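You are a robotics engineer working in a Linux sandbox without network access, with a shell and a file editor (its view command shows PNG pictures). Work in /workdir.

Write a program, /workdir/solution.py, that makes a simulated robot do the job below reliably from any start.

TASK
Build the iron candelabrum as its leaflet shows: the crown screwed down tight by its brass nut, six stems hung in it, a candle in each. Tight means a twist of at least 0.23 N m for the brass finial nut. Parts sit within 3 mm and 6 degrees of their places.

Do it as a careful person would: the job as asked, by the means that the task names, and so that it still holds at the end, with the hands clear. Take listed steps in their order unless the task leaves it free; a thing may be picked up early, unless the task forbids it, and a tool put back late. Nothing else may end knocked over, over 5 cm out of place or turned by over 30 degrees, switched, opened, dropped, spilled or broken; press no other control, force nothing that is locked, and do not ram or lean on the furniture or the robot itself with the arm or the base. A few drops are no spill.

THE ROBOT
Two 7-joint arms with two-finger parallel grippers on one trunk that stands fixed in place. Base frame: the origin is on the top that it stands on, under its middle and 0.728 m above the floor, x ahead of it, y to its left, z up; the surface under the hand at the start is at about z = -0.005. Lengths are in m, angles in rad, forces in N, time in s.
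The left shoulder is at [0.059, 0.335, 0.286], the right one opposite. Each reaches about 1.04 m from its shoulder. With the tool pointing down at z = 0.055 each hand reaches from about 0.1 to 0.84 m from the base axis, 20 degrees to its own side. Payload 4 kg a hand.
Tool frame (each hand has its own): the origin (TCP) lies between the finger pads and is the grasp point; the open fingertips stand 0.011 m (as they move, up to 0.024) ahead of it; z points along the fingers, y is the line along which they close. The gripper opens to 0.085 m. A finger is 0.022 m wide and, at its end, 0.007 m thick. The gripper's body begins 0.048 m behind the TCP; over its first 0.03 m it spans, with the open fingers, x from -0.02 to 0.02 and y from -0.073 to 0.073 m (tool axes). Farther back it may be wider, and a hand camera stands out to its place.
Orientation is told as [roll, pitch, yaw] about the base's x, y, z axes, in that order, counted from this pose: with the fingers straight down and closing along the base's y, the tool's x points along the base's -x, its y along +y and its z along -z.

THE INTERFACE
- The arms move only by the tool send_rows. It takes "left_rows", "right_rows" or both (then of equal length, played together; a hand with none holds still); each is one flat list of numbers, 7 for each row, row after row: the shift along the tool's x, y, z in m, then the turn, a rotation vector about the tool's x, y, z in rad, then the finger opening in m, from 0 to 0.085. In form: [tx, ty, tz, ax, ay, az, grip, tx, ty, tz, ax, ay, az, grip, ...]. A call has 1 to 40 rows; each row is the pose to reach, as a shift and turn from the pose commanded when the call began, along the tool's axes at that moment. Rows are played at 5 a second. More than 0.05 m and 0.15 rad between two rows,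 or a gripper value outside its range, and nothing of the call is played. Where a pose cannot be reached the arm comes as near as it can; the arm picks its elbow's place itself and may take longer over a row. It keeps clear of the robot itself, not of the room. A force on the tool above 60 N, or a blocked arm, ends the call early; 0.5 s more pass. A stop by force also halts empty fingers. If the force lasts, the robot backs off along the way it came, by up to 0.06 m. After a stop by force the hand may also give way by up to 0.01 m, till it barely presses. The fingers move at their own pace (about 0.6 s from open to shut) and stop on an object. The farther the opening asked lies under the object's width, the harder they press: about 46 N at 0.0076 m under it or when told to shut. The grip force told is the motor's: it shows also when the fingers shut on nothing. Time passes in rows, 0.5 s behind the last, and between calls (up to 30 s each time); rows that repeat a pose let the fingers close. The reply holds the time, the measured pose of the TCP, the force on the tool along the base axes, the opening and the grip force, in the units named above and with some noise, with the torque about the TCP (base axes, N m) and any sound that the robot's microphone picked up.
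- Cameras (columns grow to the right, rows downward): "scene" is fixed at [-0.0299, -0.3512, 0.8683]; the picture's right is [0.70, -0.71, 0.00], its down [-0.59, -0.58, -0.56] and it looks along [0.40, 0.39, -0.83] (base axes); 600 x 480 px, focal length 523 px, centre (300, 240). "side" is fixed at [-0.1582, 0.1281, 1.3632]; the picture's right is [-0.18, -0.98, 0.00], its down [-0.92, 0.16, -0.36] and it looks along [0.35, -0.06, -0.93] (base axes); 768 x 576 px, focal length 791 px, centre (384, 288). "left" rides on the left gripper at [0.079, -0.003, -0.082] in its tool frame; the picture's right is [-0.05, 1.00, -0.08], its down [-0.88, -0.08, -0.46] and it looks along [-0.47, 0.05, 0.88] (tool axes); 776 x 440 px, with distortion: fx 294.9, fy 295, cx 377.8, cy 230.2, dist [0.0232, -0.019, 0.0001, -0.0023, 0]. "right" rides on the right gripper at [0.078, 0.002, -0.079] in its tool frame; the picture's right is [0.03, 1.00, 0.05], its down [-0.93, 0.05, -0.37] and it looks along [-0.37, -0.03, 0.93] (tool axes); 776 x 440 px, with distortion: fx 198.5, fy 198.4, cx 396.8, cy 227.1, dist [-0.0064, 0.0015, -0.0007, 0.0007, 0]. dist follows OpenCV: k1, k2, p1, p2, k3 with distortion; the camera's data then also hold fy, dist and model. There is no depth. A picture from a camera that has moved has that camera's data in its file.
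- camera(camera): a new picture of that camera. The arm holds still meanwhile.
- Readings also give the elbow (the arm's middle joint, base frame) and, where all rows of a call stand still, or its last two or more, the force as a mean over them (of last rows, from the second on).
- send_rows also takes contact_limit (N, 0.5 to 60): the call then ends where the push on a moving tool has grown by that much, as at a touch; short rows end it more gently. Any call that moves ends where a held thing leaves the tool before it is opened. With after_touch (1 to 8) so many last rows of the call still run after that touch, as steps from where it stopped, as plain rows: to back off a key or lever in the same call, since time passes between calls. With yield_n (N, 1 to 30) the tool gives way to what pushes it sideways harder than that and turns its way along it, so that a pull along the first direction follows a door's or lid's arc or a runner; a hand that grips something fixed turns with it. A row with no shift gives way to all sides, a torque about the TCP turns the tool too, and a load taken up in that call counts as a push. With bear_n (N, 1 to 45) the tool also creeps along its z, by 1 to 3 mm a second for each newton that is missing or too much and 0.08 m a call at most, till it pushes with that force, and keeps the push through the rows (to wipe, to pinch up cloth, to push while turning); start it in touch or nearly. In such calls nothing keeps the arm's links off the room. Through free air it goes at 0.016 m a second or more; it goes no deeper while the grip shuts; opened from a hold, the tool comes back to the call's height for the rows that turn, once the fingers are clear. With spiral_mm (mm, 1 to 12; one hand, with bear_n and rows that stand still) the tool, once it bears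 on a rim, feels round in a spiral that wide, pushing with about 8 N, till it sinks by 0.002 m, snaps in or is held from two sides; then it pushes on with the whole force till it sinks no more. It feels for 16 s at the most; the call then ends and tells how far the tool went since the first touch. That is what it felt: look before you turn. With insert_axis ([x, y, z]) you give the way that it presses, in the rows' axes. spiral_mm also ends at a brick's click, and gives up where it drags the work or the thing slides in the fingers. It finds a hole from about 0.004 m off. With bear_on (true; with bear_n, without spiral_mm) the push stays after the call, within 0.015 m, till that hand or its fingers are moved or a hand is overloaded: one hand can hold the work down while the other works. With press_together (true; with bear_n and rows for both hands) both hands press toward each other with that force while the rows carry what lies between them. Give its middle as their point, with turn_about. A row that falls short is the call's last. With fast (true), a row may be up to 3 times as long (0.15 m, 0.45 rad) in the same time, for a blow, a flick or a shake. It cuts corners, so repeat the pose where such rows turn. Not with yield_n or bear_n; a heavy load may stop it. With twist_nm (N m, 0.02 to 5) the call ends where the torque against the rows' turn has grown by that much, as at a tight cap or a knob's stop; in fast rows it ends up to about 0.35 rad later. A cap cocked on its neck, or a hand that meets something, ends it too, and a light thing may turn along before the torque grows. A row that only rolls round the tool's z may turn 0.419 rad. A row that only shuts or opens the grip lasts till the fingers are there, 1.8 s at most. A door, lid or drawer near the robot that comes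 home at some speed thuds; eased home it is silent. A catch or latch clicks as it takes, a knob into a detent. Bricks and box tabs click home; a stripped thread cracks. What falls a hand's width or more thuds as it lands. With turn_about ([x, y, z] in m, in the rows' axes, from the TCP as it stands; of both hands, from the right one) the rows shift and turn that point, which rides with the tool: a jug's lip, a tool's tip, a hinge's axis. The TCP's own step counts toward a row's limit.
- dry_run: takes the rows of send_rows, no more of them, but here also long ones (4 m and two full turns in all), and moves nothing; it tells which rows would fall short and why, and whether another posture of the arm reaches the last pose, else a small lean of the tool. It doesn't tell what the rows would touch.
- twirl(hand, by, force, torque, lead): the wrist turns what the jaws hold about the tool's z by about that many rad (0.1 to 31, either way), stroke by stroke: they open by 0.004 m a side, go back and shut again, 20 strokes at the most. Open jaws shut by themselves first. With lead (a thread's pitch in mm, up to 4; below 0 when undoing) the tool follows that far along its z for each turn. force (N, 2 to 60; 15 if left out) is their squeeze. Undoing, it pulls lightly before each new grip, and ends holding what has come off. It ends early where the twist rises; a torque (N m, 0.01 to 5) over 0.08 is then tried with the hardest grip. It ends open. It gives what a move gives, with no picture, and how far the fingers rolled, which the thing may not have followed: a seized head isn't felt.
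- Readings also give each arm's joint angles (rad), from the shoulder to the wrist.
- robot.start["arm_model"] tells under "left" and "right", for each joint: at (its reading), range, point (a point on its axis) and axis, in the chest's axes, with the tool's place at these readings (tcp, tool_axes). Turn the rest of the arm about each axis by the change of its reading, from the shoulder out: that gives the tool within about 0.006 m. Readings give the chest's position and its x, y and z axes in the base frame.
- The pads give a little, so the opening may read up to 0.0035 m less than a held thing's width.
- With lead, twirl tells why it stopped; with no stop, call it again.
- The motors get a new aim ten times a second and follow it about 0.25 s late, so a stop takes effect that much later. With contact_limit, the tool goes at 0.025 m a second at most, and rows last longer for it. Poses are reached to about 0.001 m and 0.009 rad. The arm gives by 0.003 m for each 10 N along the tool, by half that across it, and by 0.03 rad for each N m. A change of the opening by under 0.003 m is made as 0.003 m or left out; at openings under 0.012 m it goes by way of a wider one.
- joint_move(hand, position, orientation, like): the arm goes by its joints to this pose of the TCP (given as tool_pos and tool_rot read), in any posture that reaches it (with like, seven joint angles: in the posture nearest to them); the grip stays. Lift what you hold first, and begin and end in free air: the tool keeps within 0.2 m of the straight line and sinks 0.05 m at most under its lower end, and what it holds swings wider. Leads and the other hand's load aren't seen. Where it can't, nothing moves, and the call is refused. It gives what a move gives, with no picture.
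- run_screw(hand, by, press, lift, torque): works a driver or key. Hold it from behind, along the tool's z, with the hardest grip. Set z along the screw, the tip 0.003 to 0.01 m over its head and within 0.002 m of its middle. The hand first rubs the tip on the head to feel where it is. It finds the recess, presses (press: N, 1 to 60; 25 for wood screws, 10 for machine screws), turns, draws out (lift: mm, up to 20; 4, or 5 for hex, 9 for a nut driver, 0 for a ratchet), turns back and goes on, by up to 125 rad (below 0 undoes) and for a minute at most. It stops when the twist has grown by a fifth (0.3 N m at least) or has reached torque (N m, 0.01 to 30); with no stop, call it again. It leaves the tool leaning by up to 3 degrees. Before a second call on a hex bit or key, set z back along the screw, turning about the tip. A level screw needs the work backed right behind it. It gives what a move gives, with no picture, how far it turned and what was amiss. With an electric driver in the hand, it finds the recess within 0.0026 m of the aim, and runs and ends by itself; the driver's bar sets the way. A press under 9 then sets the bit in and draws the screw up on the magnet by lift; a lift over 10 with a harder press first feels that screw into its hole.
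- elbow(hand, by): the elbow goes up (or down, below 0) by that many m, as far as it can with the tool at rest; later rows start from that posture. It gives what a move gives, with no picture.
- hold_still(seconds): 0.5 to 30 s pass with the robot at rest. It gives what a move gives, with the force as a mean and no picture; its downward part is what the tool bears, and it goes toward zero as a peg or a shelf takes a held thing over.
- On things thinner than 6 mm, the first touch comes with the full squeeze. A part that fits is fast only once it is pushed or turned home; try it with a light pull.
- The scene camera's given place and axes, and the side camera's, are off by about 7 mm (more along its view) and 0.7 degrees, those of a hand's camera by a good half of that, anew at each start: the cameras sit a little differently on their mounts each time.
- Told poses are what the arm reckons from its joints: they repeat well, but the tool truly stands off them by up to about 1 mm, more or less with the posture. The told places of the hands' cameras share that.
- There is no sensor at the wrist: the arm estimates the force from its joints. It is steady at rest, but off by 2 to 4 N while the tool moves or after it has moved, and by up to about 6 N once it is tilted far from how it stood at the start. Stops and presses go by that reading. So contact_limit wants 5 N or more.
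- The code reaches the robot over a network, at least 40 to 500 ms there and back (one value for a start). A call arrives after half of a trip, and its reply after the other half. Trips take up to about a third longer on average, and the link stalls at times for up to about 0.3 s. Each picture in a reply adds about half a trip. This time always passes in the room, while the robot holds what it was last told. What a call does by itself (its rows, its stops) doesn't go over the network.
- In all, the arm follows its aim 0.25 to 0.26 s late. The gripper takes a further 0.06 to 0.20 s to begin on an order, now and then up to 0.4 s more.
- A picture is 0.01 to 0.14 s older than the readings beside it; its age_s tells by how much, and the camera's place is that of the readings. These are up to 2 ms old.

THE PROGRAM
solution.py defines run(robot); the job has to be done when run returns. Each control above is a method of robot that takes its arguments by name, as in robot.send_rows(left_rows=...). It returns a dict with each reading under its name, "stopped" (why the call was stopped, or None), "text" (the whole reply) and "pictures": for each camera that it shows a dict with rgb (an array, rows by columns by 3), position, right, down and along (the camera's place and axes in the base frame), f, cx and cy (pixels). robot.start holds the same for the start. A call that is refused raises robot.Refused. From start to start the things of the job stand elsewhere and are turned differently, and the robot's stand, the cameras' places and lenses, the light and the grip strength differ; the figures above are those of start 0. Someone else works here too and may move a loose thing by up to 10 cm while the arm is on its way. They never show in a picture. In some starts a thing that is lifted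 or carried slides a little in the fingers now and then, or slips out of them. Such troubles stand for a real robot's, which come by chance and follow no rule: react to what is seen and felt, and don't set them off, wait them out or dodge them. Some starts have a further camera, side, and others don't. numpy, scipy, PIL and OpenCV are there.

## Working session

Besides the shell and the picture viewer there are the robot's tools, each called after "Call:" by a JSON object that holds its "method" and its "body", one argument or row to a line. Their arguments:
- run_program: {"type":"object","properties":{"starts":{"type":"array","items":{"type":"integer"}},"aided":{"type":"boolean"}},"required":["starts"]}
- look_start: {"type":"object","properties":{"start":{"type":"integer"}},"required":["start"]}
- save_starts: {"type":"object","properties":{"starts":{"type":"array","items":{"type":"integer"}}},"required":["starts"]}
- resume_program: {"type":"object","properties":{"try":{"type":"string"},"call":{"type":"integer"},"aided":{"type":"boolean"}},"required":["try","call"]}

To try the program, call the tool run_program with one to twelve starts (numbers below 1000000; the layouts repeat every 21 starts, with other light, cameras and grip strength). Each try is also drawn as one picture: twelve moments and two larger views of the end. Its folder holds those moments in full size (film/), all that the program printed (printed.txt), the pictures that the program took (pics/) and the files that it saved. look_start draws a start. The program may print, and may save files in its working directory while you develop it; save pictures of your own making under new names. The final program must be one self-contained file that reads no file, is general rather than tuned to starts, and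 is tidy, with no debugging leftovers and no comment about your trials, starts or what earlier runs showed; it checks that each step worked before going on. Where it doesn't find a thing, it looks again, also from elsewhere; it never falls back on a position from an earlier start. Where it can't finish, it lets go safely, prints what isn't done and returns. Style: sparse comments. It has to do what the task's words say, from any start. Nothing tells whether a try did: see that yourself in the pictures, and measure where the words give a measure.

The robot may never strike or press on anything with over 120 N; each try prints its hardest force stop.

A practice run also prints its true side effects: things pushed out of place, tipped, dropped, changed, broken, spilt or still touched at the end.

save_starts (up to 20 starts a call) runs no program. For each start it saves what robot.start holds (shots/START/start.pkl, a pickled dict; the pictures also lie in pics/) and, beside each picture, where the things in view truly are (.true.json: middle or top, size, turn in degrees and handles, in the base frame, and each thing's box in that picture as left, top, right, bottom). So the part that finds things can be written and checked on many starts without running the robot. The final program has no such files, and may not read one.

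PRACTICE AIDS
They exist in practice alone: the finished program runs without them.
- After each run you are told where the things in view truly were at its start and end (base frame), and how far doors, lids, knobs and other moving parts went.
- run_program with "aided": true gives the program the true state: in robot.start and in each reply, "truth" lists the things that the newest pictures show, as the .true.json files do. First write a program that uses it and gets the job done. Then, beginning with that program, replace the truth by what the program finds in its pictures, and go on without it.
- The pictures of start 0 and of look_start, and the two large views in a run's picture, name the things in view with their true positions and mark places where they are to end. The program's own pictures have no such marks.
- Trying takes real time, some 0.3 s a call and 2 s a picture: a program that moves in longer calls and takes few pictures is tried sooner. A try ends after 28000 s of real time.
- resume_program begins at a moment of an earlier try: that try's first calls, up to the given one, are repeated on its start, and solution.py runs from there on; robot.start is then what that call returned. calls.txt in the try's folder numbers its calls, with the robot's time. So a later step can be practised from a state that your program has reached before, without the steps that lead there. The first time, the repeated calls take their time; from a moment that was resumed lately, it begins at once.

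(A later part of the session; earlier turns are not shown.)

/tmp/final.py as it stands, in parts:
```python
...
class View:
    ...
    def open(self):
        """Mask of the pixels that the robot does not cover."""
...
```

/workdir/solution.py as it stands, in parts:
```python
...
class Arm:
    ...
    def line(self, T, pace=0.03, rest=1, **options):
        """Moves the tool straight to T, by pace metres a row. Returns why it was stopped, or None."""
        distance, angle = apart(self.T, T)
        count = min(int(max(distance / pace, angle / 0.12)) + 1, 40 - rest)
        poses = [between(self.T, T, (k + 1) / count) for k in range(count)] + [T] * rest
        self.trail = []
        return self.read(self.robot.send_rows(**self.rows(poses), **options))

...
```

```bash
cd /workdir && cmp solution.py final_v3.py && cmp solution.py runs/047_start31046/solution.py && echo same; for s in 31039 31046; do echo == $s; awk '{ if ($4!=p) {if (p!="") printf "%s*%d@%d(#%d) ", p, n, t, c; p=$4; n=0; t=$2; c=$1} n++ } END {print p, n}' runs/047_start$s/calls.txt | sed 's/joint_move/J/g; s/camera/C/g; s/send_rows/R/g; s/hold_still/H/g' | tr ' ' '\n' | grep -v '^[JC]\*' | awk '/twirl/{print; exit} {print}' | tr '\n' ' '; echo; done; ls runs | grep 047; head -5 runs/047_start31046/calls.txt; ls runs/047_start31046/film
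```

```text
same
== 31039
R*2@1(#1) R*1@140(#59) R*1@149(#63) R*3@152(#65) R*1@171(#73) R*4@173(#75) R*1@187(#80) R*1@192(#83) R*3@195(#85) R*1@209(#90) R*1@251(#106) R*1@270(#113) R*3@273(#115) R*1@289(#120) R*1@1021(#366) R*1@1029(#370) R*3@1032(#372) R*1@1048(#379) R*4@1050(#381) R*1@1059(#386) R*1@1083(#395) R*2@1086(#397) twirl*1@1096(#399) 
== 31046
R*2@1(#1) R*1@138(#62) R*1@156(#69) R*3@158(#71) R*1@172(#77) R*4@173(#79) R*1@186(#84) R*1@209(#93) R*6@211(#95) R*1@258(#115) R*1@263(#118) R*3@266(#120) R*1@281(#126) R*1@336(#148) R*1@344(#152) R*3@347(#154) R*1@371(#164) R*4@373(#166) R*1@381(#171) R*1@406(#180) R*2@409(#182) twirl*1@418(#184) 
047_start31036
047_start31038
047_start31039
047_start31040
047_start31042
047_start31043
047_start31045
047_start31046
1 1.6 s send_rows
2 2.8 s send_rows
3 5.8 s joint_move
4 8.8 s joint_move
5 8.9 s camera
00_0s.png
01_39s.png
02_84s.png
03_138s.png
04_201s.png
05_282s.png
06_357s.png
07_502s.png
08_721s.png
09_894s.png
10_1046s.png
11_1197s.png
```

View /workdir/runs/047_start31046/film.png

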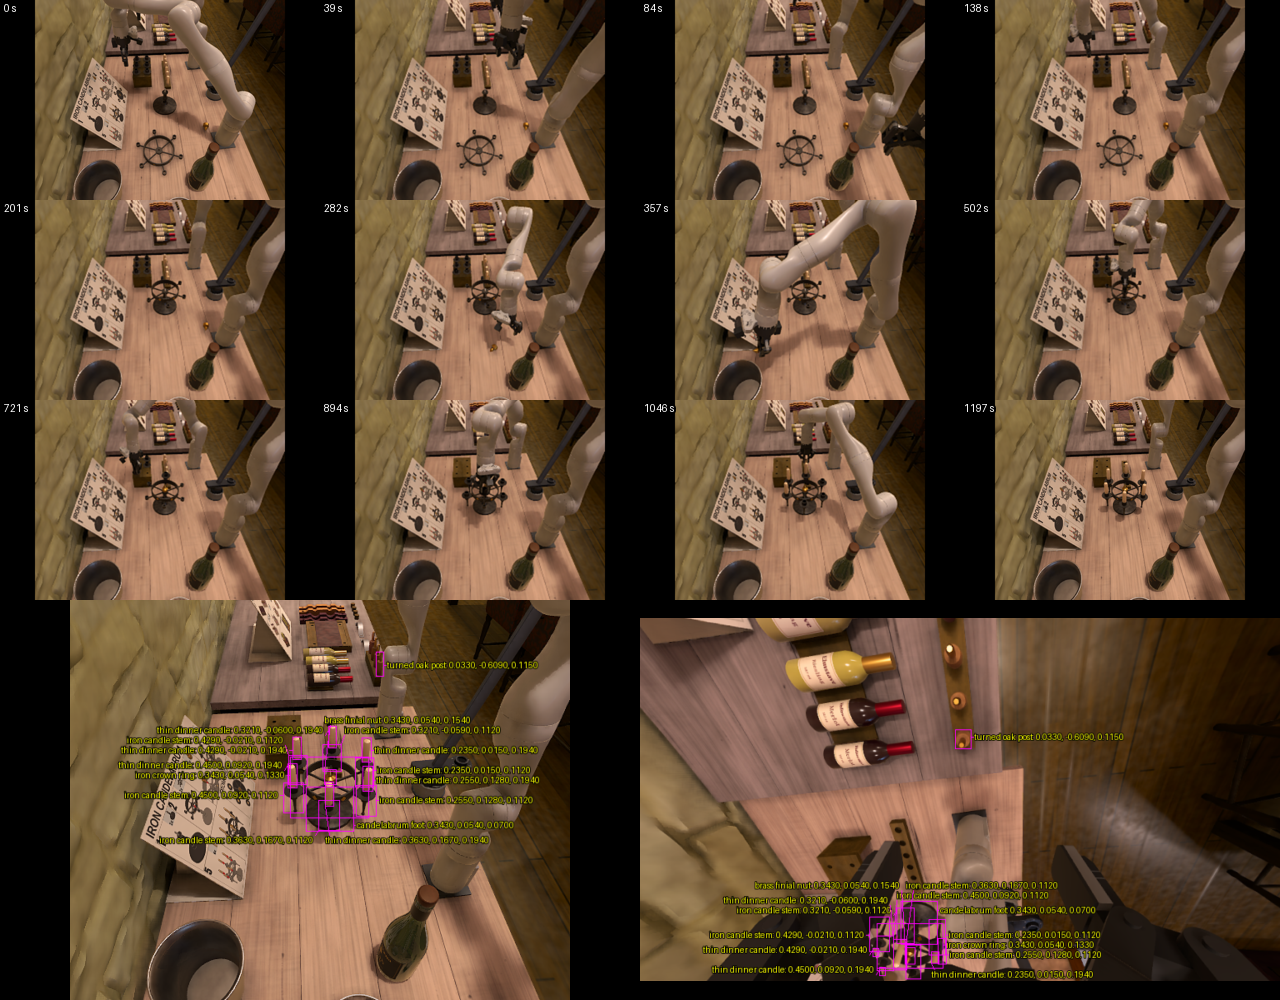

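```bash
cd /workdir && cat src/85_skills.py
```

```text
# ---------------------------------------------------------------- handling the parts

# Well above the 0.23 N m that count as tight, since the arm only estimates the twist; lower if the pads slip.
FINAL_TORQUES = 0.38, 0.38, 0.38, 0.36, 0.33, 0.3, 0.3
STROKE = 2.9
# Forces, each used while the part is short of its seat by more than the length beside it, or a candle still sinks.
PUSHES = (6, 0.002), (12, 0.002), (20, 0.002)
CANDLE_PUSHES = (11, -0.004), (20, 0.0004), (25, 0.0004), (31, 0.0015), (37, 0.0025)


class Fitter(Surveyor):
    def __init__(self, robot):
        super().__init__(robot)
        self.visit, self.failed = None, []
        self.tight = False

    def shunned(self, arm, tools):
        """The extra cost of tool poses like those at which something went wrong."""
        cost = np.zeros(len(tools))
        for visit in self.failed:
            alike = (norm(tools[:, :3, 3] - visit.tool[:3, 3]) < 0.03) & (np.sum(tools[:, :3, :3] * visit.tool[:3, :3], (1, 2)) > 2.7)
            cost += 4 * alike * (visit.arm is arm)
        return cost

    def expect(self, thing, views, least=FAINT):
        if not self.confirm(thing, views, least=least):
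            self.bench.lose(thing)
            raise Trouble(f'the {thing.shape.name} is not where it should be')

    def check_ends(self, candle, views):
        """The ends of a lying candle are best told apart from close by."""
        guesses = candle, candle.moved(along_axis(-candle.axis, candle.at(0.089)))
        same, flipped = (fit(guess, views, slack(0.001, 0.003, 0.03), neighbours(candle, self.bench.things), guess.T[:3, :3])
                         for guess in guesses)
        if flipped.match > same.match + 0.025:
            candle.T = flipped.T
            raise Trouble('the candle lies the other way round')

    def grasp(self, visit):
        """Closes the fingers on a thing and returns it as it sits between them."""
        arm, thing, self.visit = visit.arm, visit.site.thing, visit
        grip = inverse(thing.T) @ visit.tool
        arm.fingers(visit.opening)
        self.travel(arm, shifted(visit.tool, visit.empty), visit.first)
        arm.way_out, views = [arm.T], []
        for share in (0.45, 0):
            views.append(self.snap(arm))
            if in_sight(thing, views[0], self.bench.all(RACK)) > 0.2:
                self.expect(thing, views, FAINT if share else 0.8 * thing.match)
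            arm.glide(shifted(thing.T @ grip, visit.empty * share), 0.005, contact_limit=8)
        if thing.shape is CANDLE and not visit.site.carrier:
            self.check_ends(thing, views)
        arm.fingers(visit.grip.width - 0.0045 if thing.shape is CANDLE else 0, 2)
        if not max(visit.grip.width - 0.0035, 0.0007) < arm.width < visit.grip.width + visit.grip.play + 0.0035:
            arm.fingers(visit.opening)
            raise Trouble(f'the fingers missed the {thing.shape.name}')
        off = (inverse(arm.T) @ thing.T @ grip)[:3, 3]
        return thing.moved(arm.T @ shifted(inverse(grip), off * (1, 0, 1)))

    def take(self, visit):
        arm, thing = visit.arm, self.grasp(visit)
        arm.hold(thing)
        self.bench.things.remove(visit.site.thing)
        start = arm.T
        for shift in visit.loaded:
            if arm.line(shifted(start, shift), 0.005, contact_limit=15):
                arm.line(start, 0.005, contact_limit=25)
                self.let_go(arm, thing, visit)
                raise Trouble(f'the {thing.shape.name} is caught')
        arm.way_out = []

    def shove(self, visit):
        """Moves a thing a short way, just above the table."""
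        arm, thing = visit.arm, visit.site.thing
        self.grasp(visit)
        start = arm.T
        for shift in visit.loaded:
            if arm.line(shifted(start, shift), 0.005, contact_limit=30 if thing.shape is FOOT else 12):
                break
        shift = (arm.T[:3, 3] - start[:3, 3]) * (1, 1, 0)
        arm.line(shifted(start, shift), 0.003)
        thing.T = shifted(thing.T, shift)
        visit.empty = best_approach(self.reach(arm, [thing]), arm.T, hand_with(visit.opening))[1]
        self.let_go(arm, thing, visit)

    def see_load(self, arm):
        """Sees how the part sits in the hand now. Returns the view, and whether one view is too little to go by."""
        view, guess = self.snap(arm), arm.held
        fits = [fit_held(guess, view, self.bench.things, *give) for give in ((0.001, 0.0007), (0.002, 0.006), (0.007, 0.009))]
        best = int(np.argmax([found.match - 0.05 * k for k, found in enumerate(fits)]))
        if fits[best].match > FAINT:
            arm.hold(fits[best])
        return view, best == 2 or 0 < fits[best].match < FAINT

    def check_load(self, arm):
        view, doubtful = self.see_load(arm)
        if doubtful:
            raise Askew(f'the {arm.load.shape.name} has moved in the fingers')
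        return view

    def inspect(self, arm):
        """Has the other hand look from both sides at the part that this one holds."""
        R, tcp, middle = arm.T[:3, :3], arm.T[:3, 3], arm.held.points().mean(axis=0)
        across = R[:, 1] * np.sign(R[:, 1] @ (self.other(arm).chain.shoulder - tcp))
        views = [view for turn in (-0.5, 0.5) for view in self.look(middle, np.arctan2(across[1], across[0]) + turn, 1.2, 0.24, close=True)]
        views.append(self.snap(arm))
        guesses = [(arm.held, give) for give in (0.003, 0.007, 0.014)]
        guesses += [(arm.held.moved(turned(arm.T, across * turn, tcp + 0.014 * R[:, 2])), 0.007) for turn in np.linspace(-1.1, 1.1, 12)]
        fits = [fit(guess, views, np.array([give, 0.0007, give, 0.02, 25 * give, 0.02, 0]), self.bench.things, R, tcp, 3)
                for guess, give in guesses]
        arm.hold(max(fits, key=lambda found: found.match - 0.1 * angle_of(found.axis, arm.held.axis)))
        return views

    def put(self, arm, goals):
        """Puts the held part down at the best of the goals. Returns whether there was a way."""
        self.visit = visit = best_visit(self.reach(arm), goals, Grip(inverse(arm.load.T), arm.width), arm.q, False, self.shunned)
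        if visit:
            self.travel(arm, shifted(visit.tool, visit.loaded[-1]), visit.first)
            arm.way_out = [arm.T]
            self.let_go(arm, self.insert(arm, visit.site) if visit.site.carrier else self.lay(arm, visit.site.thing), visit)
        return bool(visit)

    def let_go(self, arm, thing, visit):
        if thing not in self.bench.things:
            self.bench.add(thing)
        arm.load, arm.way_out = None, [shifted(arm.T, visit.empty)]
        arm.fingers(visit.opening, 2)
        arm.glide(arm.way_out[0], 0.012)
        arm.way_out = []
        self.expect(thing, [self.snap(arm)])

    @staticmethod
    def aim(arm, bottom, axis):
        """The tool pose that gives the held part this bottom and axis."""
        held = arm.held
        return shifted(turned(arm.T, swing(held.axis, axis), held.at(0)), bottom - held.at(0))

    def lay(self, arm, goal):
        self.check_load(arm)
        T = self.aim(arm, goal.at(0), goal.axis)
        arm.glide(shifted(T, EZ * 0.025), 0.015)
        if not arm.line(shifted(T, -EZ * 0.01), 0.003, contact_limit=5) or arm.T[2, 3] > T[2, 3] + 0.008:
            raise Trouble(f'the {goal.shape.name} did not come to lie on the table')
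        return arm.held.moved(shifted(T @ arm.load.T, (arm.T[:3, 3] - T[:3, 3]) * (1, 1, 0)))

    def insert(self, arm, site):
        """Lowers the held part into its seat by eye and by touch."""
        shape, carrier = site.thing.shape, site.carrier
        spot, entry = carry(inverse(carrier.T), site.thing.at(0)), ENTRY[shape] * carrier.size

        def above(height):
            return self.aim(arm, carry(carrier.T, spot + EZ * entry) + EZ * (height - entry), EZ)

        def off():
            return arm.held.at(0) - carry(carrier.T, spot)

        def entered():
            return norm(off()[:2]) < 0.006 and off()[2] < 0.7 * entry

        def press(force, rows, **options):
            arm.line(arm.T, rest=rows, bear_n=force, insert_axis=(-arm.T[2, :3]).tolist(), **options)

        for gap, within in ((0.011, 0.003), (0.006, 0.0008)):
            view = self.check_load(arm)
            if in_sight(carrier, view, self.bench.things + [arm.held]) > (0.3 if carrier.shape is CROWN else 0.05):
                self.expect(carrier, [view])
            arm.glide(above(entry + gap), 0.005, within, contact_limit=7)
        touched = arm.line(above(-0.006), 0.004 if shape is STEM else 0.002, contact_limit=6)
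        if touched and off()[2] > 0.5 * entry:
            press(6, 2, spiral_mm=3.5)
            if shape is CANDLE and entered():
                # Its push fit would keep the tilt that the spiral leaves.
                arm.line(above(off()[2]), 0.002)
        sinking = False
        for force, short in CANDLE_PUSHES if shape is CANDLE else PUSHES:
            height = off()[2]
            if entered() and (height > short or sinking):
                if force > 25:
                    arm.fingers(0)
                press(force, int(8 + height / 0.002))
                sinking = shape is CANDLE and off()[2] < height - 0.0015
                if force > 15:
                    self.see_load(arm)
        if norm(off()[:2]) > 0.006 or not -0.0048 < off()[2] < min(0.6 * entry, 0.005):
            arm.way_out.insert(0, shifted(arm.T, EZ * (arm.way_out[0][2, 3] - arm.T[2, 3])))
            raise Askew(f'the {shape.name} did not find its seat')
        return arm.held.moved(pose((above(0) @ arm.load.T)[:3, :3], carry(carrier.T, spot)))

    def twirl(self, arm, by, torque):
        """Turns the nut on. Returns whether the twist rose to the torque."""
        stopped = arm.read(self.robot.twirl(hand=arm.name, by=by, force=20, lead=1000 * PITCH, torque=torque))
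        arm.grip = min(arm.width, WIDE)
        if stopped and 'twist' not in stopped:
            raise Trouble(f'the nut could not be turned: {stopped}')
        return bool(stopped)

    def steady(self, crown, arm):
        """Has the other hand hold the crown by an eye, clear of this hand as it rolls."""
        helper = self.other(arm)
        sweep = placed(arm.T @ np.array([pose(rot(EZ * k * np.pi / 8)) for k in range(16)]), CAMERA_BALLS).reshape(-1, 4)
        reach, site = Reach(helper, self.bench, np.vstack([self.body(helper), sweep]), [crown]), Site(crown, [(0, [EZ * 0.001])])
        visits = [best_visit(reach, [site], grip, helper.q, True, self.shunned) for grip in eye_grips(crown.size)]
        visit = min(filter(None, visits), key=lambda visit: visit.cost, default=None)
        if visit:
            self.grasp(visit)
        return visit

    def run_down(self, arm, travel):
        """Turns the nut till it bears, by strokes in the middle of the wrist's range: near its ends the elbow swings wide."""
        start, turns = arm.T[:3, 3], 0
        while turns < 12:
            by = max(STROKE / 2 - arm.roll, 0.2)
            if self.twirl(arm, by, 0.13):
                return
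            turns += by / (2 * np.pi)
            back = rot(swing(arm.T[:3, 2], -EZ)) @ arm.T[:3, :3] @ rot(-EZ * min(STROKE / 2 + arm.roll, 3))
            arm.glide(pose(back, start - EZ * min(turns * PITCH, travel)))
        raise Trouble('the nut does not go down')

    def is_down(self, nut, crown, view):
        low, high = (fit(nut.moved(pose(p=crown.at(HUB_TOP + gap))), [view], slack(0.0006)).match for gap in (0, NUT_TRAVEL))
        return low > high

    def tighten(self, visit):
        """Screws the nut down till the twist has twice been reached with the foot standing still."""
        arm, nut, crown = visit.arm, visit.site.thing, visit.site.carrier
        self.grasp(visit)
        lowest = arm.T[2, 3] - max((nut.at(0) - crown.at(HUB_TOP))[2], 0)
        hold, reached, slipped, proofs = None, False, False, 0
        for torque in FINAL_TORQUES:
            if not (reached or slipped):
                self.run_down(arm, arm.T[2, 3] - lowest)
                nut.T = pose(p=crown.at(HUB_TOP))
            arm.line(shifted(arm.T, EZ * (lowest - arm.T[2, 3])))
            self.expect(crown, [self.snap(arm)])
            before, reached = crown.T, self.twirl(arm, 0.36, torque)
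            self.expect(crown, [self.snap(arm)])
            slipped = apart(before, crown.T)[1] > (0.07 if hold else 0.03)
            proofs += reached and not slipped
            if proofs == 2:
                break
            if slipped and not hold:
                hold = self.steady(crown, arm)
        if hold:
            self.let_go(hold.arm, crown, hold)
        self.visit = visit
        self.let_go(arm, nut, visit)
        if not self.is_down(nut, crown, self.snap(arm)):
            nut.T = pose(p=crown.at(HUB_TOP + NUT_TRAVEL))
            raise Trouble('the nut is not down')
        if not proofs:
            raise Trouble('the nut did not come tight')
        self.tight = True
```

View /workdir/runs/047_start31039/film.png

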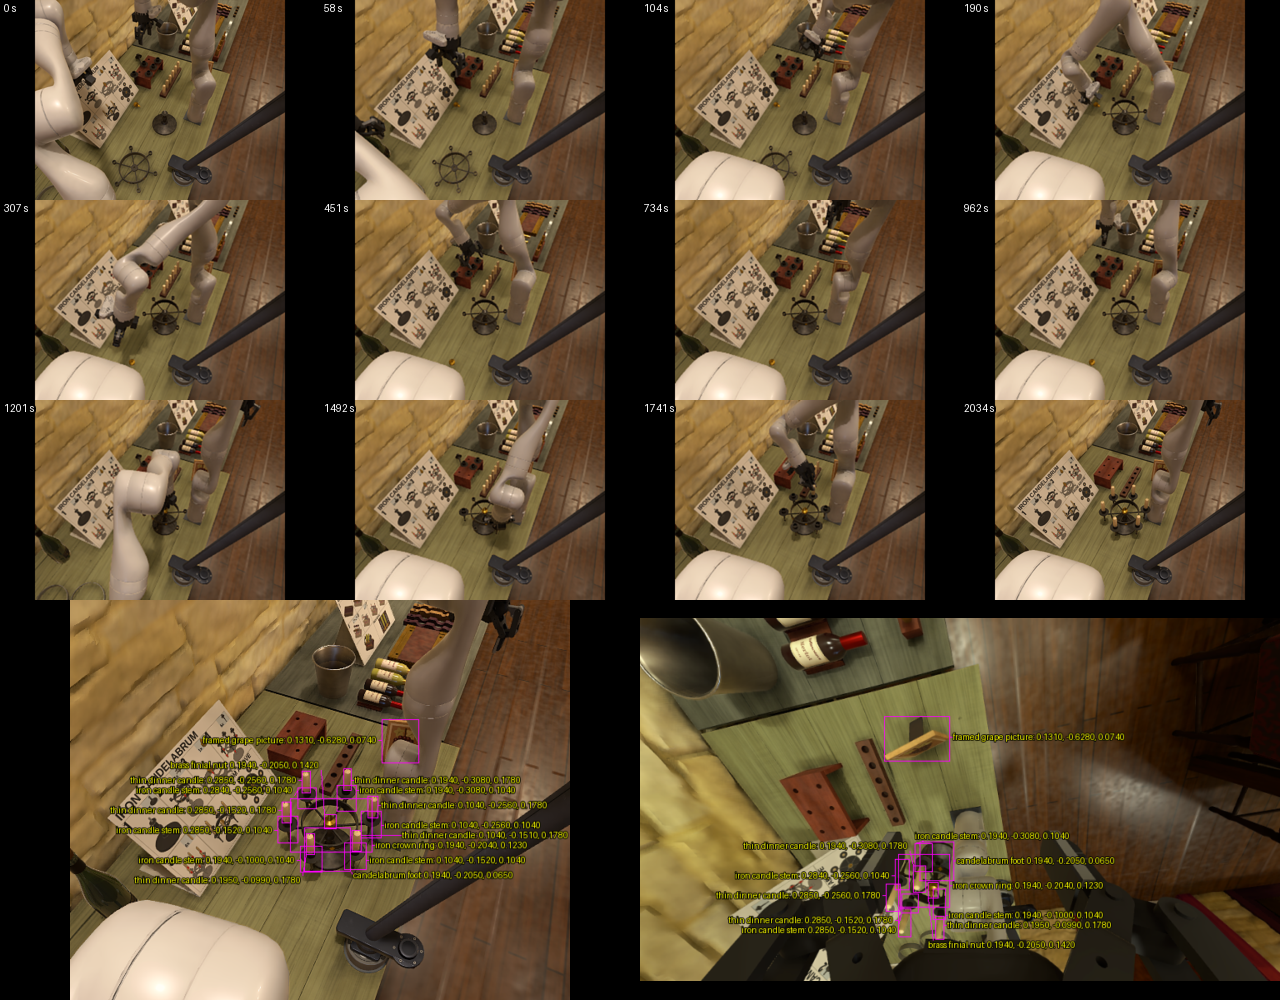

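```bash
cd /workdir && cat src/82_stock.py; sed -n '100,135p;355,382p' runs/047_start31039/calls.txt | tr '\n' ';'; ls runs/047_start31039/pics | grep png | tr '\n' ' ' | cut -c1-2600
```

```text
# ---------------------------------------------------------------- keeping track of the things

class Surveyor(Explorer):
    surveyed = False

    def missing(self):
        held = [arm.load.shape for arm in self.arms if arm.load]
        return [shape for shape, count in COUNTS.items() if len(self.bench.all(shape)) + held.count(shape) < count]

    def confirm(self, thing, views, lift=0.0007, least=FAINT):
        """Whether the views show a known thing; if so its pose is corrected."""
        bench, shape = self.bench, thing.shape
        flat = shape in OUTLINES or (shape is NUT and thing.axis[2] > 0.98)
        shift = 0.0012 if shape in HOLES and bench.socket(thing) else 0.003
        free = slack(shift, lift, 0 if flat else 0.025, 0.03 if shape in OUTLINES else 0.07)
        others = bench.things + [arm.held for arm in self.arms if arm.load]
        found = fit(thing, views, free, others)
        if shape is CROWN:
            # Its rings fit however it is turned.
            least, others = max(least, FAIR), neighbours(thing, others)
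            yaws = np.arange(-5, 6) * 0.1 if found.match < SURE else ()
            fits = [fit(thing.moved(thing.T @ pose(rot(EZ * yaw))), views, free, others) for yaw in yaws]
            found = max([found] + fits, key=lambda found: found.match)
        if found.match > least:
            bench.correct(thing, found if shape is not FOOT else found.moved(pose(thing.T[:3, :3], found.at(0))))
            thing.match = found.match
        return found.match > least

    def candidates(self, shape, views):
        bench = self.bench
        area = bench.extent(0.3) if self.surveyed else AREA
        yield from in_places(bench.empty_places(shape), views, bench.things)
        if shape is CANDLE:
            yield from leaning([hole for hole in bench.empty_places(shape) if bench.socket(hole).shape is STRIP], views, bench.things)
        if shape is FOOT and self.surveyed and CROWN in self.missing():
            crown = find_big(CROWN, views, *area, bench.table + COLLAR_TOP * bench.size, [bench.size])
            yield crown and Thing(FOOT, pose(p=crown.at(-COLLAR_TOP)), bench.size, crown.match)
        if shape in OUTLINES:
            yield find_big(shape, views, *area, bench.table, [bench.size] if bench.things else np.arange(0.88, 1.13, 0.03))
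        elif bench.things:
            racks = bench.all(RACK) if shape is STEM else ()
            shaded = (thing for rack in racks for thing in ShadeSearch(shape, views, bench, self.rng).under(rack))
            yield from surest_first(itertools.chain(Search(shape, views, bench, self.rng).finds(*bench.extent(0.3)), shaded), bench)

    def proof_for(self, thing):
        """The match that a find needs: more in an unlikely pose, or away from the kit among other things."""
        astray = np.clip(self.bench.beyond(thing.points()).min() - 0.08, 0, 0.1) if self.surveyed else 0
        cup_down = thing.shape is STEM and thing.axis[2] < 0
        return SURE if thing.shape in (FOOT, CROWN) or cup_down else FAIR + astray

    def find(self, shapes, views):
        """Adds the missing things that the views show. Returns places that deserve a closer look."""
        hints = []
        for shape in shapes:
            doubtful = []
            for thing in self.candidates(shape, views) if shape in self.missing() else ():
                if thing and thing.match > self.proof_for(thing):
                    self.bench.add(thing)
                    self.bench.size = thing.size
                elif thing:
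                    doubtful.append(thing)
                if shape not in self.missing():
                    break
            else:
                hints += [thing.at(0.03) for thing in sorted(doubtful, key=lambda thing: -thing.match)[:1] if thing.match > FAINT]
        return hints

    def take_stock(self, views):
        """Gives up the things that the views show to be gone. Returns whether there were any."""
        bench, count = self.bench, len(self.bench.things)
        for thing in [thing for shape in COUNTS for thing in bench.all(shape)]:
            near = [view for view in views if norm(thing.at(0.05) - view.eye) < 0.42 and in_sight(thing, view, bench.things) > 0.5]
            if thing in bench.things and len(near) > 1 and not self.confirm(thing, best_views(thing, near, bench.things), 0.0015):
                bench.lose(thing)
        return len(bench.things) < count

    def look_under(self, rack):
        across = np.arctan2(rack.T[1, 1], rack.T[0, 1])
        return [view for side, (turn, slant) in itertools.product((0, np.pi), ((-0.5, 1.1), (0, 0.9), (0.5, 1.1)))
                for view in self.look(rack.at(0.025), across + side + turn, slant, 0.22)]

    def other_looks(self):
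        for rack in self.bench.all(RACK):
            yield self.look_under(rack)
        for shape in (FOOT, RACK, STRIP):
            for thing in self.bench.all(shape):
                yield self.look_round(thing.at(0.02), 0.9, 0.3)
        yield self.tour(self.NEAR_STOPS + self.FAR_STOPS)

    def find_missing(self, views):
        looks, tried = self.other_looks(), []
        while True:
            hints = [hint for hint in self.find(COUNTS, views) if all(norm(hint - old) > 0.05 for old in tried)]
            if not self.missing():
                return
            if hints and len(tried) < 3:
                tried.append(hints[0])
                more = self.look_round(hints[0], 0.5, 0.26, 4)
            elif (more := next(looks, None)) is None:
                return
            views = more if self.take_stock(more) and self.surveyed else views + more

    def review(self, place):
        """Looks round a place where something was not as expected."""
        for arm in self.empty_arms():
            if arm.grip < WIDE:
                arm.fingers(WIDE)
        views = self.look_round(np.r_[place[:2], self.bench.table + 0.04], 0.55, 0.33)
        self.take_stock(views)
        self.find_missing(views)

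    def look_round_rack(self):
        views = []
        for rack, k in itertools.product(self.bench.all(RACK), range(6)):
            side = rack.T[:3, :3] @ heading(k * np.pi / 3)
            views += self.look(rack.at(0.03) + 0.08 * side, np.arctan2(side[1], side[0]), 0.3, 0.32)
        return views

    def measure(self, views):
        """Takes the table's height and the kit's size from the big things."""
        bench, free = self.bench, slack(0.002, 0.002, 0, 0.01, 0.01)
        fits = [fit(thing, best_views(thing, views, bench.things, 7), free, bench.things) for thing in bench.things]
        bench.table, bench.size = np.mean([(thing.T[2, 3], thing.size) for thing in fits], axis=0)
        bench.things = [Thing(thing.shape, shifted(thing.T, EZ * (bench.table - thing.T[2, 3])), bench.size) for thing in fits]
        for arm in self.arms:
            arm.mount.iron = tone_of(bench.all(FOOT), [view for view in views if view.mount is arm.mount])

    def survey(self):
        """Calibrates the cameras, charts the bench and finds the kit on it."""
        bench = self.bench
        for arm in self.arms:
            arm.grip = WIDE
            arm.line(shifted(arm.T, EZ * (TALLEST + 0.05 - arm.T[2, 3])))
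        views = self.tour(self.NEAR_STOPS)
        calibrate(views)
        bench.wall = wall_plane(surfaces([Depth(a, b) for a, b in stereo_pairs(views, 1)]))
        views += self.tour(self.FAR_STOPS)
        calibrate(views)
        bench.chart([Depth(a, b) for a, b in stereo_pairs(views)])
        bench.table = table_height(bench.surface)
        self.rest = {arm: self.choose_rest(arm) for arm in self.arms}
        hints = self.find(OUTLINES, views)
        if not bench.the(FOOT):
            hints += [0.33 * EX + y * EY for y in (-0.15, 0.15)]
        for hint in hints:
            views += self.look_round(hint, 0.4, 0.36, 3)
        self.find(OUTLINES, views)
        if not bench.the(FOOT):
            raise Trouble('the foot was not found')
        bases = [arm.chain.shoulder for arm in self.arms]
        bench.fence(bases)
        close = self.look_round_rack()
        views += close
        calibrate(views)
        self.measure(views)
        bench.chart([Depth(a, b) for a, b in stereo_pairs(views) if b in close])
        self.find_missing(views)
        bench.fence(bases)
        bench.sift()
        self.surveyed = True


100 234.2 s camera;101 237.4 s joint_move;102 237.7 s camera;103 241.2 s joint_move;104 244.3 s joint_move;105 244.6 s camera;106 251.8 s send_rows;107 255.8 s joint_move;108 259.1 s joint_move;109 262.3 s joint_move;110 264.7 s joint_move;111 267.1 s joint_move;112 267.4 s camera;113 270.4 s send_rows;114 270.8 s camera;115 273.4 s send_rows;116 275.2 s send_rows;117 280.8 s send_rows;118 284.9 s joint_move;119 287.3 s joint_move;120 289.1 s send_rows;121 293.0 s joint_move;122 296.4 s joint_move;123 296.8 s camera;124 300.6 s joint_move;125 304.0 s joint_move;126 307.3 s joint_move;127 310.7 s joint_move;128 314.1 s joint_move;129 314.4 s camera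;130 317.9 s joint_move;131 320.9 s joint_move;132 321.2 s camera;133 323.5 s joint_move;134 325.3 s joint_move;135 325.6 s camera;355 984.0 s joint_move;356 984.3 s camera;357 987.9 s joint_move;358 988.2 s camera;359 992.2 s joint_move;360 995.8 s joint_move;361 999.4 s joint_move;362 1003.0 s joint_move;363 1003.3 s camera;364 1007.3 s joint_move;365 1007.6 s camera;366 1021.2 s send_rows;367 1024.0 s joint_move;368 1026.4 s joint_move;369 1026.7 s camera;370 1029.7 s send_rows;371 1030.0 s camera;372 1032.6 s send_rows;373 1034.4 s send_rows;374 1040.0 s send_rows;375 1042.6 s joint_move;376 1044.4 s joint_move;377 1046.2 s joint_move;378 1046.5 s camera;379 1048.6 s send_rows;380 1048.9 s camera;381 1050.5 s send_rows;382 1053.0 s send_rows;000_left.png 000_right.png 000_scene.png 000_side.png 006_left.png 015_right.png 017_left.png 019_right.png 022_left.png 024_right.png 027_left.png 029_right.png 032_left.png 034_right.png 038_left.png 042_right.png 045_left.png 047_right.png 050_left.png 052_right.png 058_right.png 062_right.png 064_right.png 070_right.png 072_right.png 074_right.png 079_right.png 082_right.png 092_right.png 094_right.png 100_right.png 104_right.png 106_right.png 115_right.png 118_right.png 125_right.png 127_right.png 131_right.png 139_right.png 141_right.png 152_right.png 159_right.png 162_right.png 166_right.png 168_right.png 173_right.png 180_right.png 182_right.png 184_right.png 189_right.png 193_right.png 197_right.png 202_right.png 204_right.png 206_right.png 212_right.png 214_right.png 217_right.png 222_right.png 227_right.png 229_right.png 232_right.png 237_right.png 239_right.png 242_right.png 244_right.png 247_right.png 249_right.png 253_right.png 256_right.png 259_right.png 261_right.png 264_right.png 266_right.png 274_left.png 282_right.png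 289_left.png 297_right.png 304_left.png 312_right.png 319_left.png 327_right.png 333_left.png 341_right.png 346_left.png 351_right.png 357_left.png 362_right.png 366_left.png 371_right.png 375_right.png 377_right.png 380_right.png 385_right.png 387_right.png 389_right.png 394_right.png 397_right.png 399_right.png 401_right.png 403_right.png 405_right.png 407_right.png 412_right.png 414_right.png 419_right.png 421_right.png 428_right.png 430_right.png 435_right.png 445_left.png 447_left.png 492_left.png 494_left.png 496_left.png 498_left.png 501_left.png 502_left.png 512_right.png 514_right.png 522_right.png 524_right.png 529_right.png 532_right.png 534_right.png 543_right.png 545_right.png 551_right.png 555_right.png 557_right.png 566_right.png 568_right.png 573_right.png 579_right.png 581_right.png 591_right.png 593_right.png 598_right.png 602_right.png 604_right.png 611_right.png 613_right.png 619_right.png 626_right.png 628_right.png 639_right.png 641_right.png 646_right.png 650_right.png 652_right.png 659_right.png 661_right.png 669_right.png 672_right.png 674_right.png 681_right.png 683_right.png 689_right.png 692_right.png 694_right.png 702_right.png 704_right.png 710_right.png 714_right.png 716_right.png 725_right.png 727_right.png 733_right.png 737_right.png 739_right.png 748_right.png 750_right.png 756_right.png 761_right.png 763_right.png 772_right.png 774_right.png 779_right.png 783_right.png 788_right.png 791_right.png 797_right.png 800_right.png 803_right.png 
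```

```bash
cd /workdir && python - <<'E'
import cv2,numpy as np,json
d='runs/047_start31039/pics/'
ims=[]
for n in ['152_right','159_right','162_right','166_right','168_right','173_right','180_right','182_right']:
    im=cv2.imread(d+n+'.png'); j=json.load(open(d+n+'.json'))
    cv2.putText(im,n+' '+str(np.round(j['position'],2)),(5,20),0,0.6,(255,255,255),2); ims.append(im)
cv2.imwrite('v/n31039.png',np.vstack([np.hstack(ims[i:i+2]) for i in range(0,8,2)]))
for n in ['412_right','414_right','139_right','141_right']:
    j=json.load(open(d+n+'.json')); print(n,np.round(j['position'],3),np.round(j['along'],2))
E
cat src/47_small.py | sed -n 1,260p
```

```text
412_right [ 0.339 -0.484  0.318] [ 0.49  0.45 -0.75]
414_right [ 0.529 -0.556  0.319] [-0.23  0.64 -0.73]
139_right [0.239 0.006 0.144] [ 0.6  -0.37 -0.71]
141_right [ 0.271 -0.017  0.132] [ 0.59 -0.38 -0.71]
# ---------------------------------------------------------------- finding the small things

def tones(colours):
    """Brightness, redness and yellowness on a log scale."""
    return np.log(colours + 6) @ np.array([[1 / 3, 1, 0], [1 / 3, -1, 1], [1 / 3, 0, -1]], np.float32)


def tone_of(things, views):
    colours = []
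    for thing, view in itertools.product(things, views):
        pixels = view.project(thing.points()[thing.shape.points[:, 2] > thing.shape.showing][::7])
        colours.append(sample(view.rgb, pixels[view.sees(pixels)]))
    return np.median(tones(np.vstack(colours).astype(np.float32)), axis=0)


# Each material's tone beside that of iron, how its hue goes with its brightness, and its spread.
MATERIALS = {STEM: ((-0.2, 0.04, 0.11), (0, -0.08, -0.11), (0.45, 0.06, 0.15)),
             NUT: ((0.35, 0.22, 1.0), (0, -0.19, -0.66), (0.45, 0.055, 0.24)),
             CANDLE: ((1.1, 0.06, 0.17), (0, -0.14, -0.21), (0.42, 0.04, 0.08))}


def likeness(shape, view):
    """How likely each pixel shows this shape's material rather than anything else in the view."""
    offset, slope, spread = np.array(MATERIALS[shape], np.float32)
    tone = tones(view.smooth()) - view.mount.iron - offset
    cells = np.clip((tone - tone[..., :1] * slope) / spread * 3 + 15.5, 0, 30).astype(np.int32) @ (31 ** 2, 31, 1)
    common = ndimage.gaussian_filter(np.bincount(cells[view.open > 0], minlength=31 ** 3).reshape(31, 31, 31) / cells.size, 1)
    wanted = np.exp(-0.5 * np.sum(((np.indices(common.shape) - 15) / 3) ** 2, axis=0))
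    like = (wanted / (wanted + wanted.sum() * common * (0.05 if shape is CANDLE else 1) + 0.01)).ravel()[cells]
    if shape is CANDLE:
        # Wax may have the colour of the table, but shows as a bright ridge.
        width = 2 * int(0.012 * view.f[0] / view.eye[2]) + 3
        disc = cv2.getStructuringElement(cv2.MORPH_ELLIPSE, (width, width))
        ridge = cv2.morphologyEx(cv2.blur(tone[..., 0], (3, 3)), cv2.MORPH_TOPHAT, disc)
        like *= np.clip(ridge / 0.15 - 0.3, 0, 1)
    return (255 * like).astype(np.uint8)


class Sight:
    """Where one view shows the material of a shape, apart from the things that are known."""

    def __init__(self, shape, view, things, like):
        self.view, self.like = view, like
        alike = (FOOT, CROWN, STEM) if shape is STEM else (shape,)
        ranges = np.full((view.size[1] // 3 + 1, view.size[0] // 3 + 1), 9, np.float32)
        for thing in things:
            points = thing.points()
            cells = (view.project(points) / 3 + 0.5).astype(int)
            inside = ((cells >= 0) & (cells < ranges.shape[::-1])).all(axis=1)
            np.minimum.at(ranges, tuple(cells[inside, ::-1].T), norm(points[inside] - view.eye) * (thing.shape not in alike))
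        self.ranges = (cv2.morphologyEx(ranges, cv2.MORPH_OPEN, np.ones((3, 3)))
                       * cv2.resize(view.open, ranges.shape[::-1], interpolation=cv2.INTER_NEAREST))

    def read(self, points):
        """The likeness at each point, and how well the view sees it."""
        pixels, distance = self.view.project(points), norm(points - self.view.eye)
        seen = sample(self.ranges, pixels / 3, cv2.INTER_NEAREST) > distance - 0.004
        return sample(self.like, pixels) / 255, seen * np.minimum(0.45 / distance, 1) ** 3


def lumps(sights, grid, handicap, count):
    """The places at which the views agree on a small lump of their material."""
    volume = np.zeros(grid.points.shape[:3], np.float32)
    for level in range(volume.shape[2]):
        points = grid.points[:, :, level].reshape(-1, 3)
        alive, yes, weights = np.arange(len(points)), np.zeros(len(points)), np.ones(len(points))
        for sight in sights[::-1]:
            like, weight = sight.read(points[alive])
            yes[alive] += weight * like
            weights[alive] += weight
            alive = alive[weights[alive] < 3.5 + 7 * yes[alive]]
        volume[:, :, level] = (yes / weights).reshape(volume.shape[:2])
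    score = ndimage.gaussian_filter(volume, 0.8) ** 2 - 0.65 * ndimage.uniform_filter(volume, (17, 17, 3)) - handicap
    return [grid.points[at] for at in peaks(score, 7, count)]


def flanks(*spots):
    return [((0.3 * r, h), (r + 4, h)) for r, h in spots]


# Pairs of spots just inside and just outside each shape's outline, as (radius, height) in mm, and the height of its bulk.
PROBES = {STEM: (flanks(*[(5, h) for h in range(5, 66, 12)], (26, 88), (26, 89), (13, 107))
                 + [((0, 5), (0, -8)), ((4, 104), (4, 122))], 0.094),
          NUT: (flanks((15, 6), (15, 15), (9, 30)) + [((4, 6), (4, -10)), ((0, 36), (0, 50))], 0.015),
          CANDLE: (flanks(*[(8, h) for h in range(8, 80, 17)]) + 2 * [((2, 10), (2, -8)), ((2, 80), (2, 97))], 0.043)}


def is_possible(thing, things, table):
    """Whether the thing rests on something and is not one of the known things."""
    points = thing.points()
    middle, lowest = points.mean(axis=0), points[:, 2].min() - table
    if lowest < -0.005 or any(other.shape is thing.shape and norm(other.points().mean(axis=0) - middle) < 0.014 for other in things):
        return False
    return lowest < 0.005 or any(spatial.cKDTree(other.points()).query(points, distance_upper_bound=0.006)[0].min() < 1
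                                 for other in neighbours(thing, things))


def best_fit(guesses, views, free, things, worth=lambda thing: thing.match):
    views = best_views(guesses[0], views, things)
    best = max((fit(guess, views, free, things, guess.T[:3, :3], thin=2) for guess in guesses), key=worth)
    return fit(best, views, free / 3, things, best.T[:3, :3])


class Search:
    """Looks for things of one shape, in any pose, beside those that the bench knows."""
    DOUBT = 0.5

    def __init__(self, shape, views, bench, rng):
        self.shape, self.views, self.bench, self.rng = shape, views, bench, rng
        self.sights = [Sight(shape, view, bench.things, self.picture(view)) for view in views]
        pairs, self.bulk = PROBES[shape]
        self.pairs, self.profile = ((spots - (0, self.bulk)) * bench.size for spots in (np.array(pairs) / 1000, shape.solids[0].profile))

    def picture(self, view):
        return likeness(self.shape, view)

    def contrast(self, like, seen):
        like = np.where(seen, like, 0.5)
        return 1.5 * like[:, :, 0] - 0.5 - like[:, :, 1]

    def scores(self, sights, centres, axes):
        """How well the outline at each pose parts the material from the rest."""
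        radii, heights = self.pairs.T[..., None]
        total, weights = 0, self.DOUBT * len(self.pairs)
        for sight in sights:
            aside = unit(np.cross(axes, centres - sight.view.eye))[:, None, None] * radii
            like, weight = sight.read(centres[:, None, None] + axes[:, None, None] * heights + np.stack([aside, -aside]))
            contrast, weight = self.contrast(like, weight > 0).mean(axis=0), weight[:, :, 0].min(axis=0)
            total, weights = total + np.sum(weight * contrast, 1), weights + weight.sum(axis=1)
        return total / weights

    def guesses(self, sights, seed):
        """Poses for a thing at a seed. The search starts mostly from those whose lower end rests on the table."""
        rng, table, bulk = self.rng, self.bench.table, self.bulk * self.bench.size
        rise = np.clip((seed[2] - table - 0.008 + rng.normal(0, 0.006, (1000, 1))) / bulk, -0.998, 0.998)
        rise[:400] = STEM_RISE * (self.shape is STEM) if seed[2] < table + 0.045 else rise[:400]
        axes = np.vstack([rise * EZ + np.sqrt(1 - rise ** 2) * heading(rng.uniform(0, 2 * np.pi, 1000)), unit(rng.normal(size=(500, 3)))])
        centres = seed
        for shift, lean in ((0.006, 0.02), (0.006, 0.1), (0.004, 0.08), (0.002, 0.04)):
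            noise = rng.normal(size=(3, *axes.shape))
            centres, axes = centres + shift * (noise[0] + 2 * axes * noise[1, :, :1] * (self.shape is CANDLE)), unit(axes + lean * noise[2])
            hover = centres[:, 2] - table + (axes[:, 2:] * self.profile[:, 1] - norm(axes[:, None, :2]) * self.profile[:, 0]).min(axis=1)
            centres[:, 2] -= hover * (hover < 0.004)
            scores = self.scores(sights, centres, axes) - 0.08 * (hover >= 0.004)
            best = []
            while len(best) < 6 and scores.max() > -1:
                best.append(scores.argmax())
                scores[axes @ axes[best[-1]] > 0.9] = -1
            centres, axes = np.repeat(centres[best], 60, axis=0), np.repeat(axes[best], 60, axis=0)
        poses = list(zip(centres[::60], axes[::60]))
        if self.shape is CANDLE:
            poses = [(centre, way * axis) for centre, axis in poses[:3] for way in (1, -1)]
        guesses = [Thing(self.shape, along_axis(axis, centre - axis * bulk), self.bench.size) for centre, axis in poses]
        if self.shape is STEM and seed[2] > table + 0.07:
            hanging = guesses[0].moved(pose(p=seed - EZ * bulk))
            guesses.append(fit(hanging, [sight.view for sight in sights], slack(0.008, 0.006), self.bench.things, searches=3, thin=2))
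        return guesses

    def best_at(self, seed):
        bench = self.bench
        sights = sorted(self.sights, key=lambda sight: -sight.read(seed + 0.02 * BALL_SKIN)[1].mean() / norm(seed - sight.view.eye))[:7]

        def worth(thing):
            colour = self.scores(sights, thing.at(self.bulk)[None], thing.axis[None])[0]
            return (thing.match + COLOUR_SAYS[self.shape] * (colour - 0.55)) * is_possible(thing, bench.things, bench.table)

        free = slack(0.003, 0.004, 0.09)
        thing = best_fit(self.guesses(sights, seed), self.views, free, bench.things, worth)
        if 0.8 * FAINT < thing.match < SURE:
            # Shadows can look like iron and draw the guesses aside.
            nearby = [thing.moved(thing.T @ pose(p=0.007 * way)) for way in np.vstack([np.eye(3), -np.eye(3)])]
            thing = max(thing, best_fit(nearby, self.views, free, bench.things, worth), key=worth)
        thing.match = worth(thing)
        return thing

    def finds(self, low, high, count=13):
        """The best fit at each place that shows the material; the likeliest places are tried more than once."""
        bench = self.bench
        grid = Grid((*low[:2], bench.table + 0.006), (*high[:2], bench.table + 0.19), 0.006)
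        sunk = grid.points[..., 2] < bench.table + self.profile.max(axis=0).min() - 0.005
        seeds = lumps(self.sights, grid, sunk + np.maximum(bench.beyond(grid.points[:, :, :1]) - 0.12, 0), count)
        for seed in seeds + seeds[:6] + seeds[:3]:
            if all(norm(known.at(self.bulk) - seed) > 0.015 for known in bench.all(self.shape)):
                yield self.best_at(seed)


class ShadeSearch(Search):
    """Looks for stems that lie in the rack's shadow, which can have the colour of iron, by their darker outline."""
    DOUBT = 6

    def picture(self, view):
        return (85 * tones(view.smooth())[..., 0] - 190).clip(0, 255).astype(np.uint8)

    def contrast(self, like, seen):
        both = np.tanh(20 * (like[:, :, 1] - like[:, :, 0])) * seen[:, :, 1]
        return (both.min(axis=0) + both) / 2

    def under(self, rack):
        bench, rng = self.bench, self.rng

        def lying(places):
            axes = np.sqrt(1 - STEM_RISE ** 2) * heading(places[:, 2] / 0.045) + STEM_RISE * EZ
            return carry(rack.T, places * (1, 1, 0) + 0.018 * bench.size * EZ) + axes * (self.bulk - 0.06 * bench.size), axes

        places = rng.uniform((-0.09, -0.1, 0), (0.09, 0.1, 0.045 * 2 * np.pi), (40000, 3))
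        centres, axes = lying(places)
        spines = abs(rack.local(centres[:, None] + axes[:, None] * np.linspace(-self.bulk, 0.01, 12)[:, None]))
        places = places[((spines[..., 0] < 0.096) | (spines[..., 1] > 0.06)).all(axis=1)]
        sights = sorted(self.sights, key=lambda sight: -sight.read(lying(0.6 * places[:300])[0])[1].mean())[:6]
        for spread, count in ((0.003, 100), (0.002, 40), (0.001, 30), (0, 24)):
            scores, best = np.concatenate([self.scores(sights, *lying(some)) for some in np.array_split(places, 60)]), []
            while len(best) < count:
                best.append(places[scores.argmax()])
                scores[norm(places - best[-1]) < 0.01] = -1
            places = rng.normal(np.repeat(best, 60, axis=0), spread)
        for centre, axis in zip(*lying(places[::60])):
            guess = Thing(STEM, along_axis(axis, centre - axis * self.bulk), bench.size)
            yield best_fit([guess], self.views, slack(0.003, 0.0015, 0.05), bench.things)


def surest_first(finds, bench):
    """The sure finds as they come, then the others, best first."""
    doubtful = []
    for thing in finds:
        if thing.match < SURE:
            doubtful.append(thing)
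        elif is_possible(thing, bench.things, bench.table):
            yield thing
    for thing in sorted(doubtful, key=lambda thing: -thing.match):
        if is_possible(thing, bench.things, bench.table):
            yield thing


# How much the colour counts beside the edges.
COLOUR_SAYS = {STEM: 0, NUT: 0.6, CANDLE: 0.6}


def in_places(places, views, things):
    """The best fit at each of these holes or seats."""
    for place in places:
        others = things + [other for other in places if other is not place]
        if place.shape is CROWN:
            guesses = [place.moved(place.T @ pose(rot(EZ * yaw))) for yaw in np.arange(6) * np.pi / 18]
            yield best_fit(guesses, views, slack(0.0012, 0.001, 0, 0.06), others)
        elif place.shape is NUT:
            yield best_fit([place.moved(shifted(place.T, EZ * up)) for up in (0, -0.005, -0.009)], views, slack(0.0012, 0.002), others)
        else:
            yield fit(place, best_views(place, views, others), slack(0.0012, 0.0008, 0.02), others)


def leaning(holes, views, things):
    axes = unit([EZ + slope * heading(2 * np.pi * k / n) for slope, n in ((0.17, 6), (0.36, 12)) for k in range(n)])
    for hole in holes:
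        guesses = [hole.moved(along_axis(axis, hole.at(0.0155) - 0.012 * axis)) for axis in axes]
        yield best_fit(guesses, views, slack(0.0025, 0.002, 0.06), things)
```

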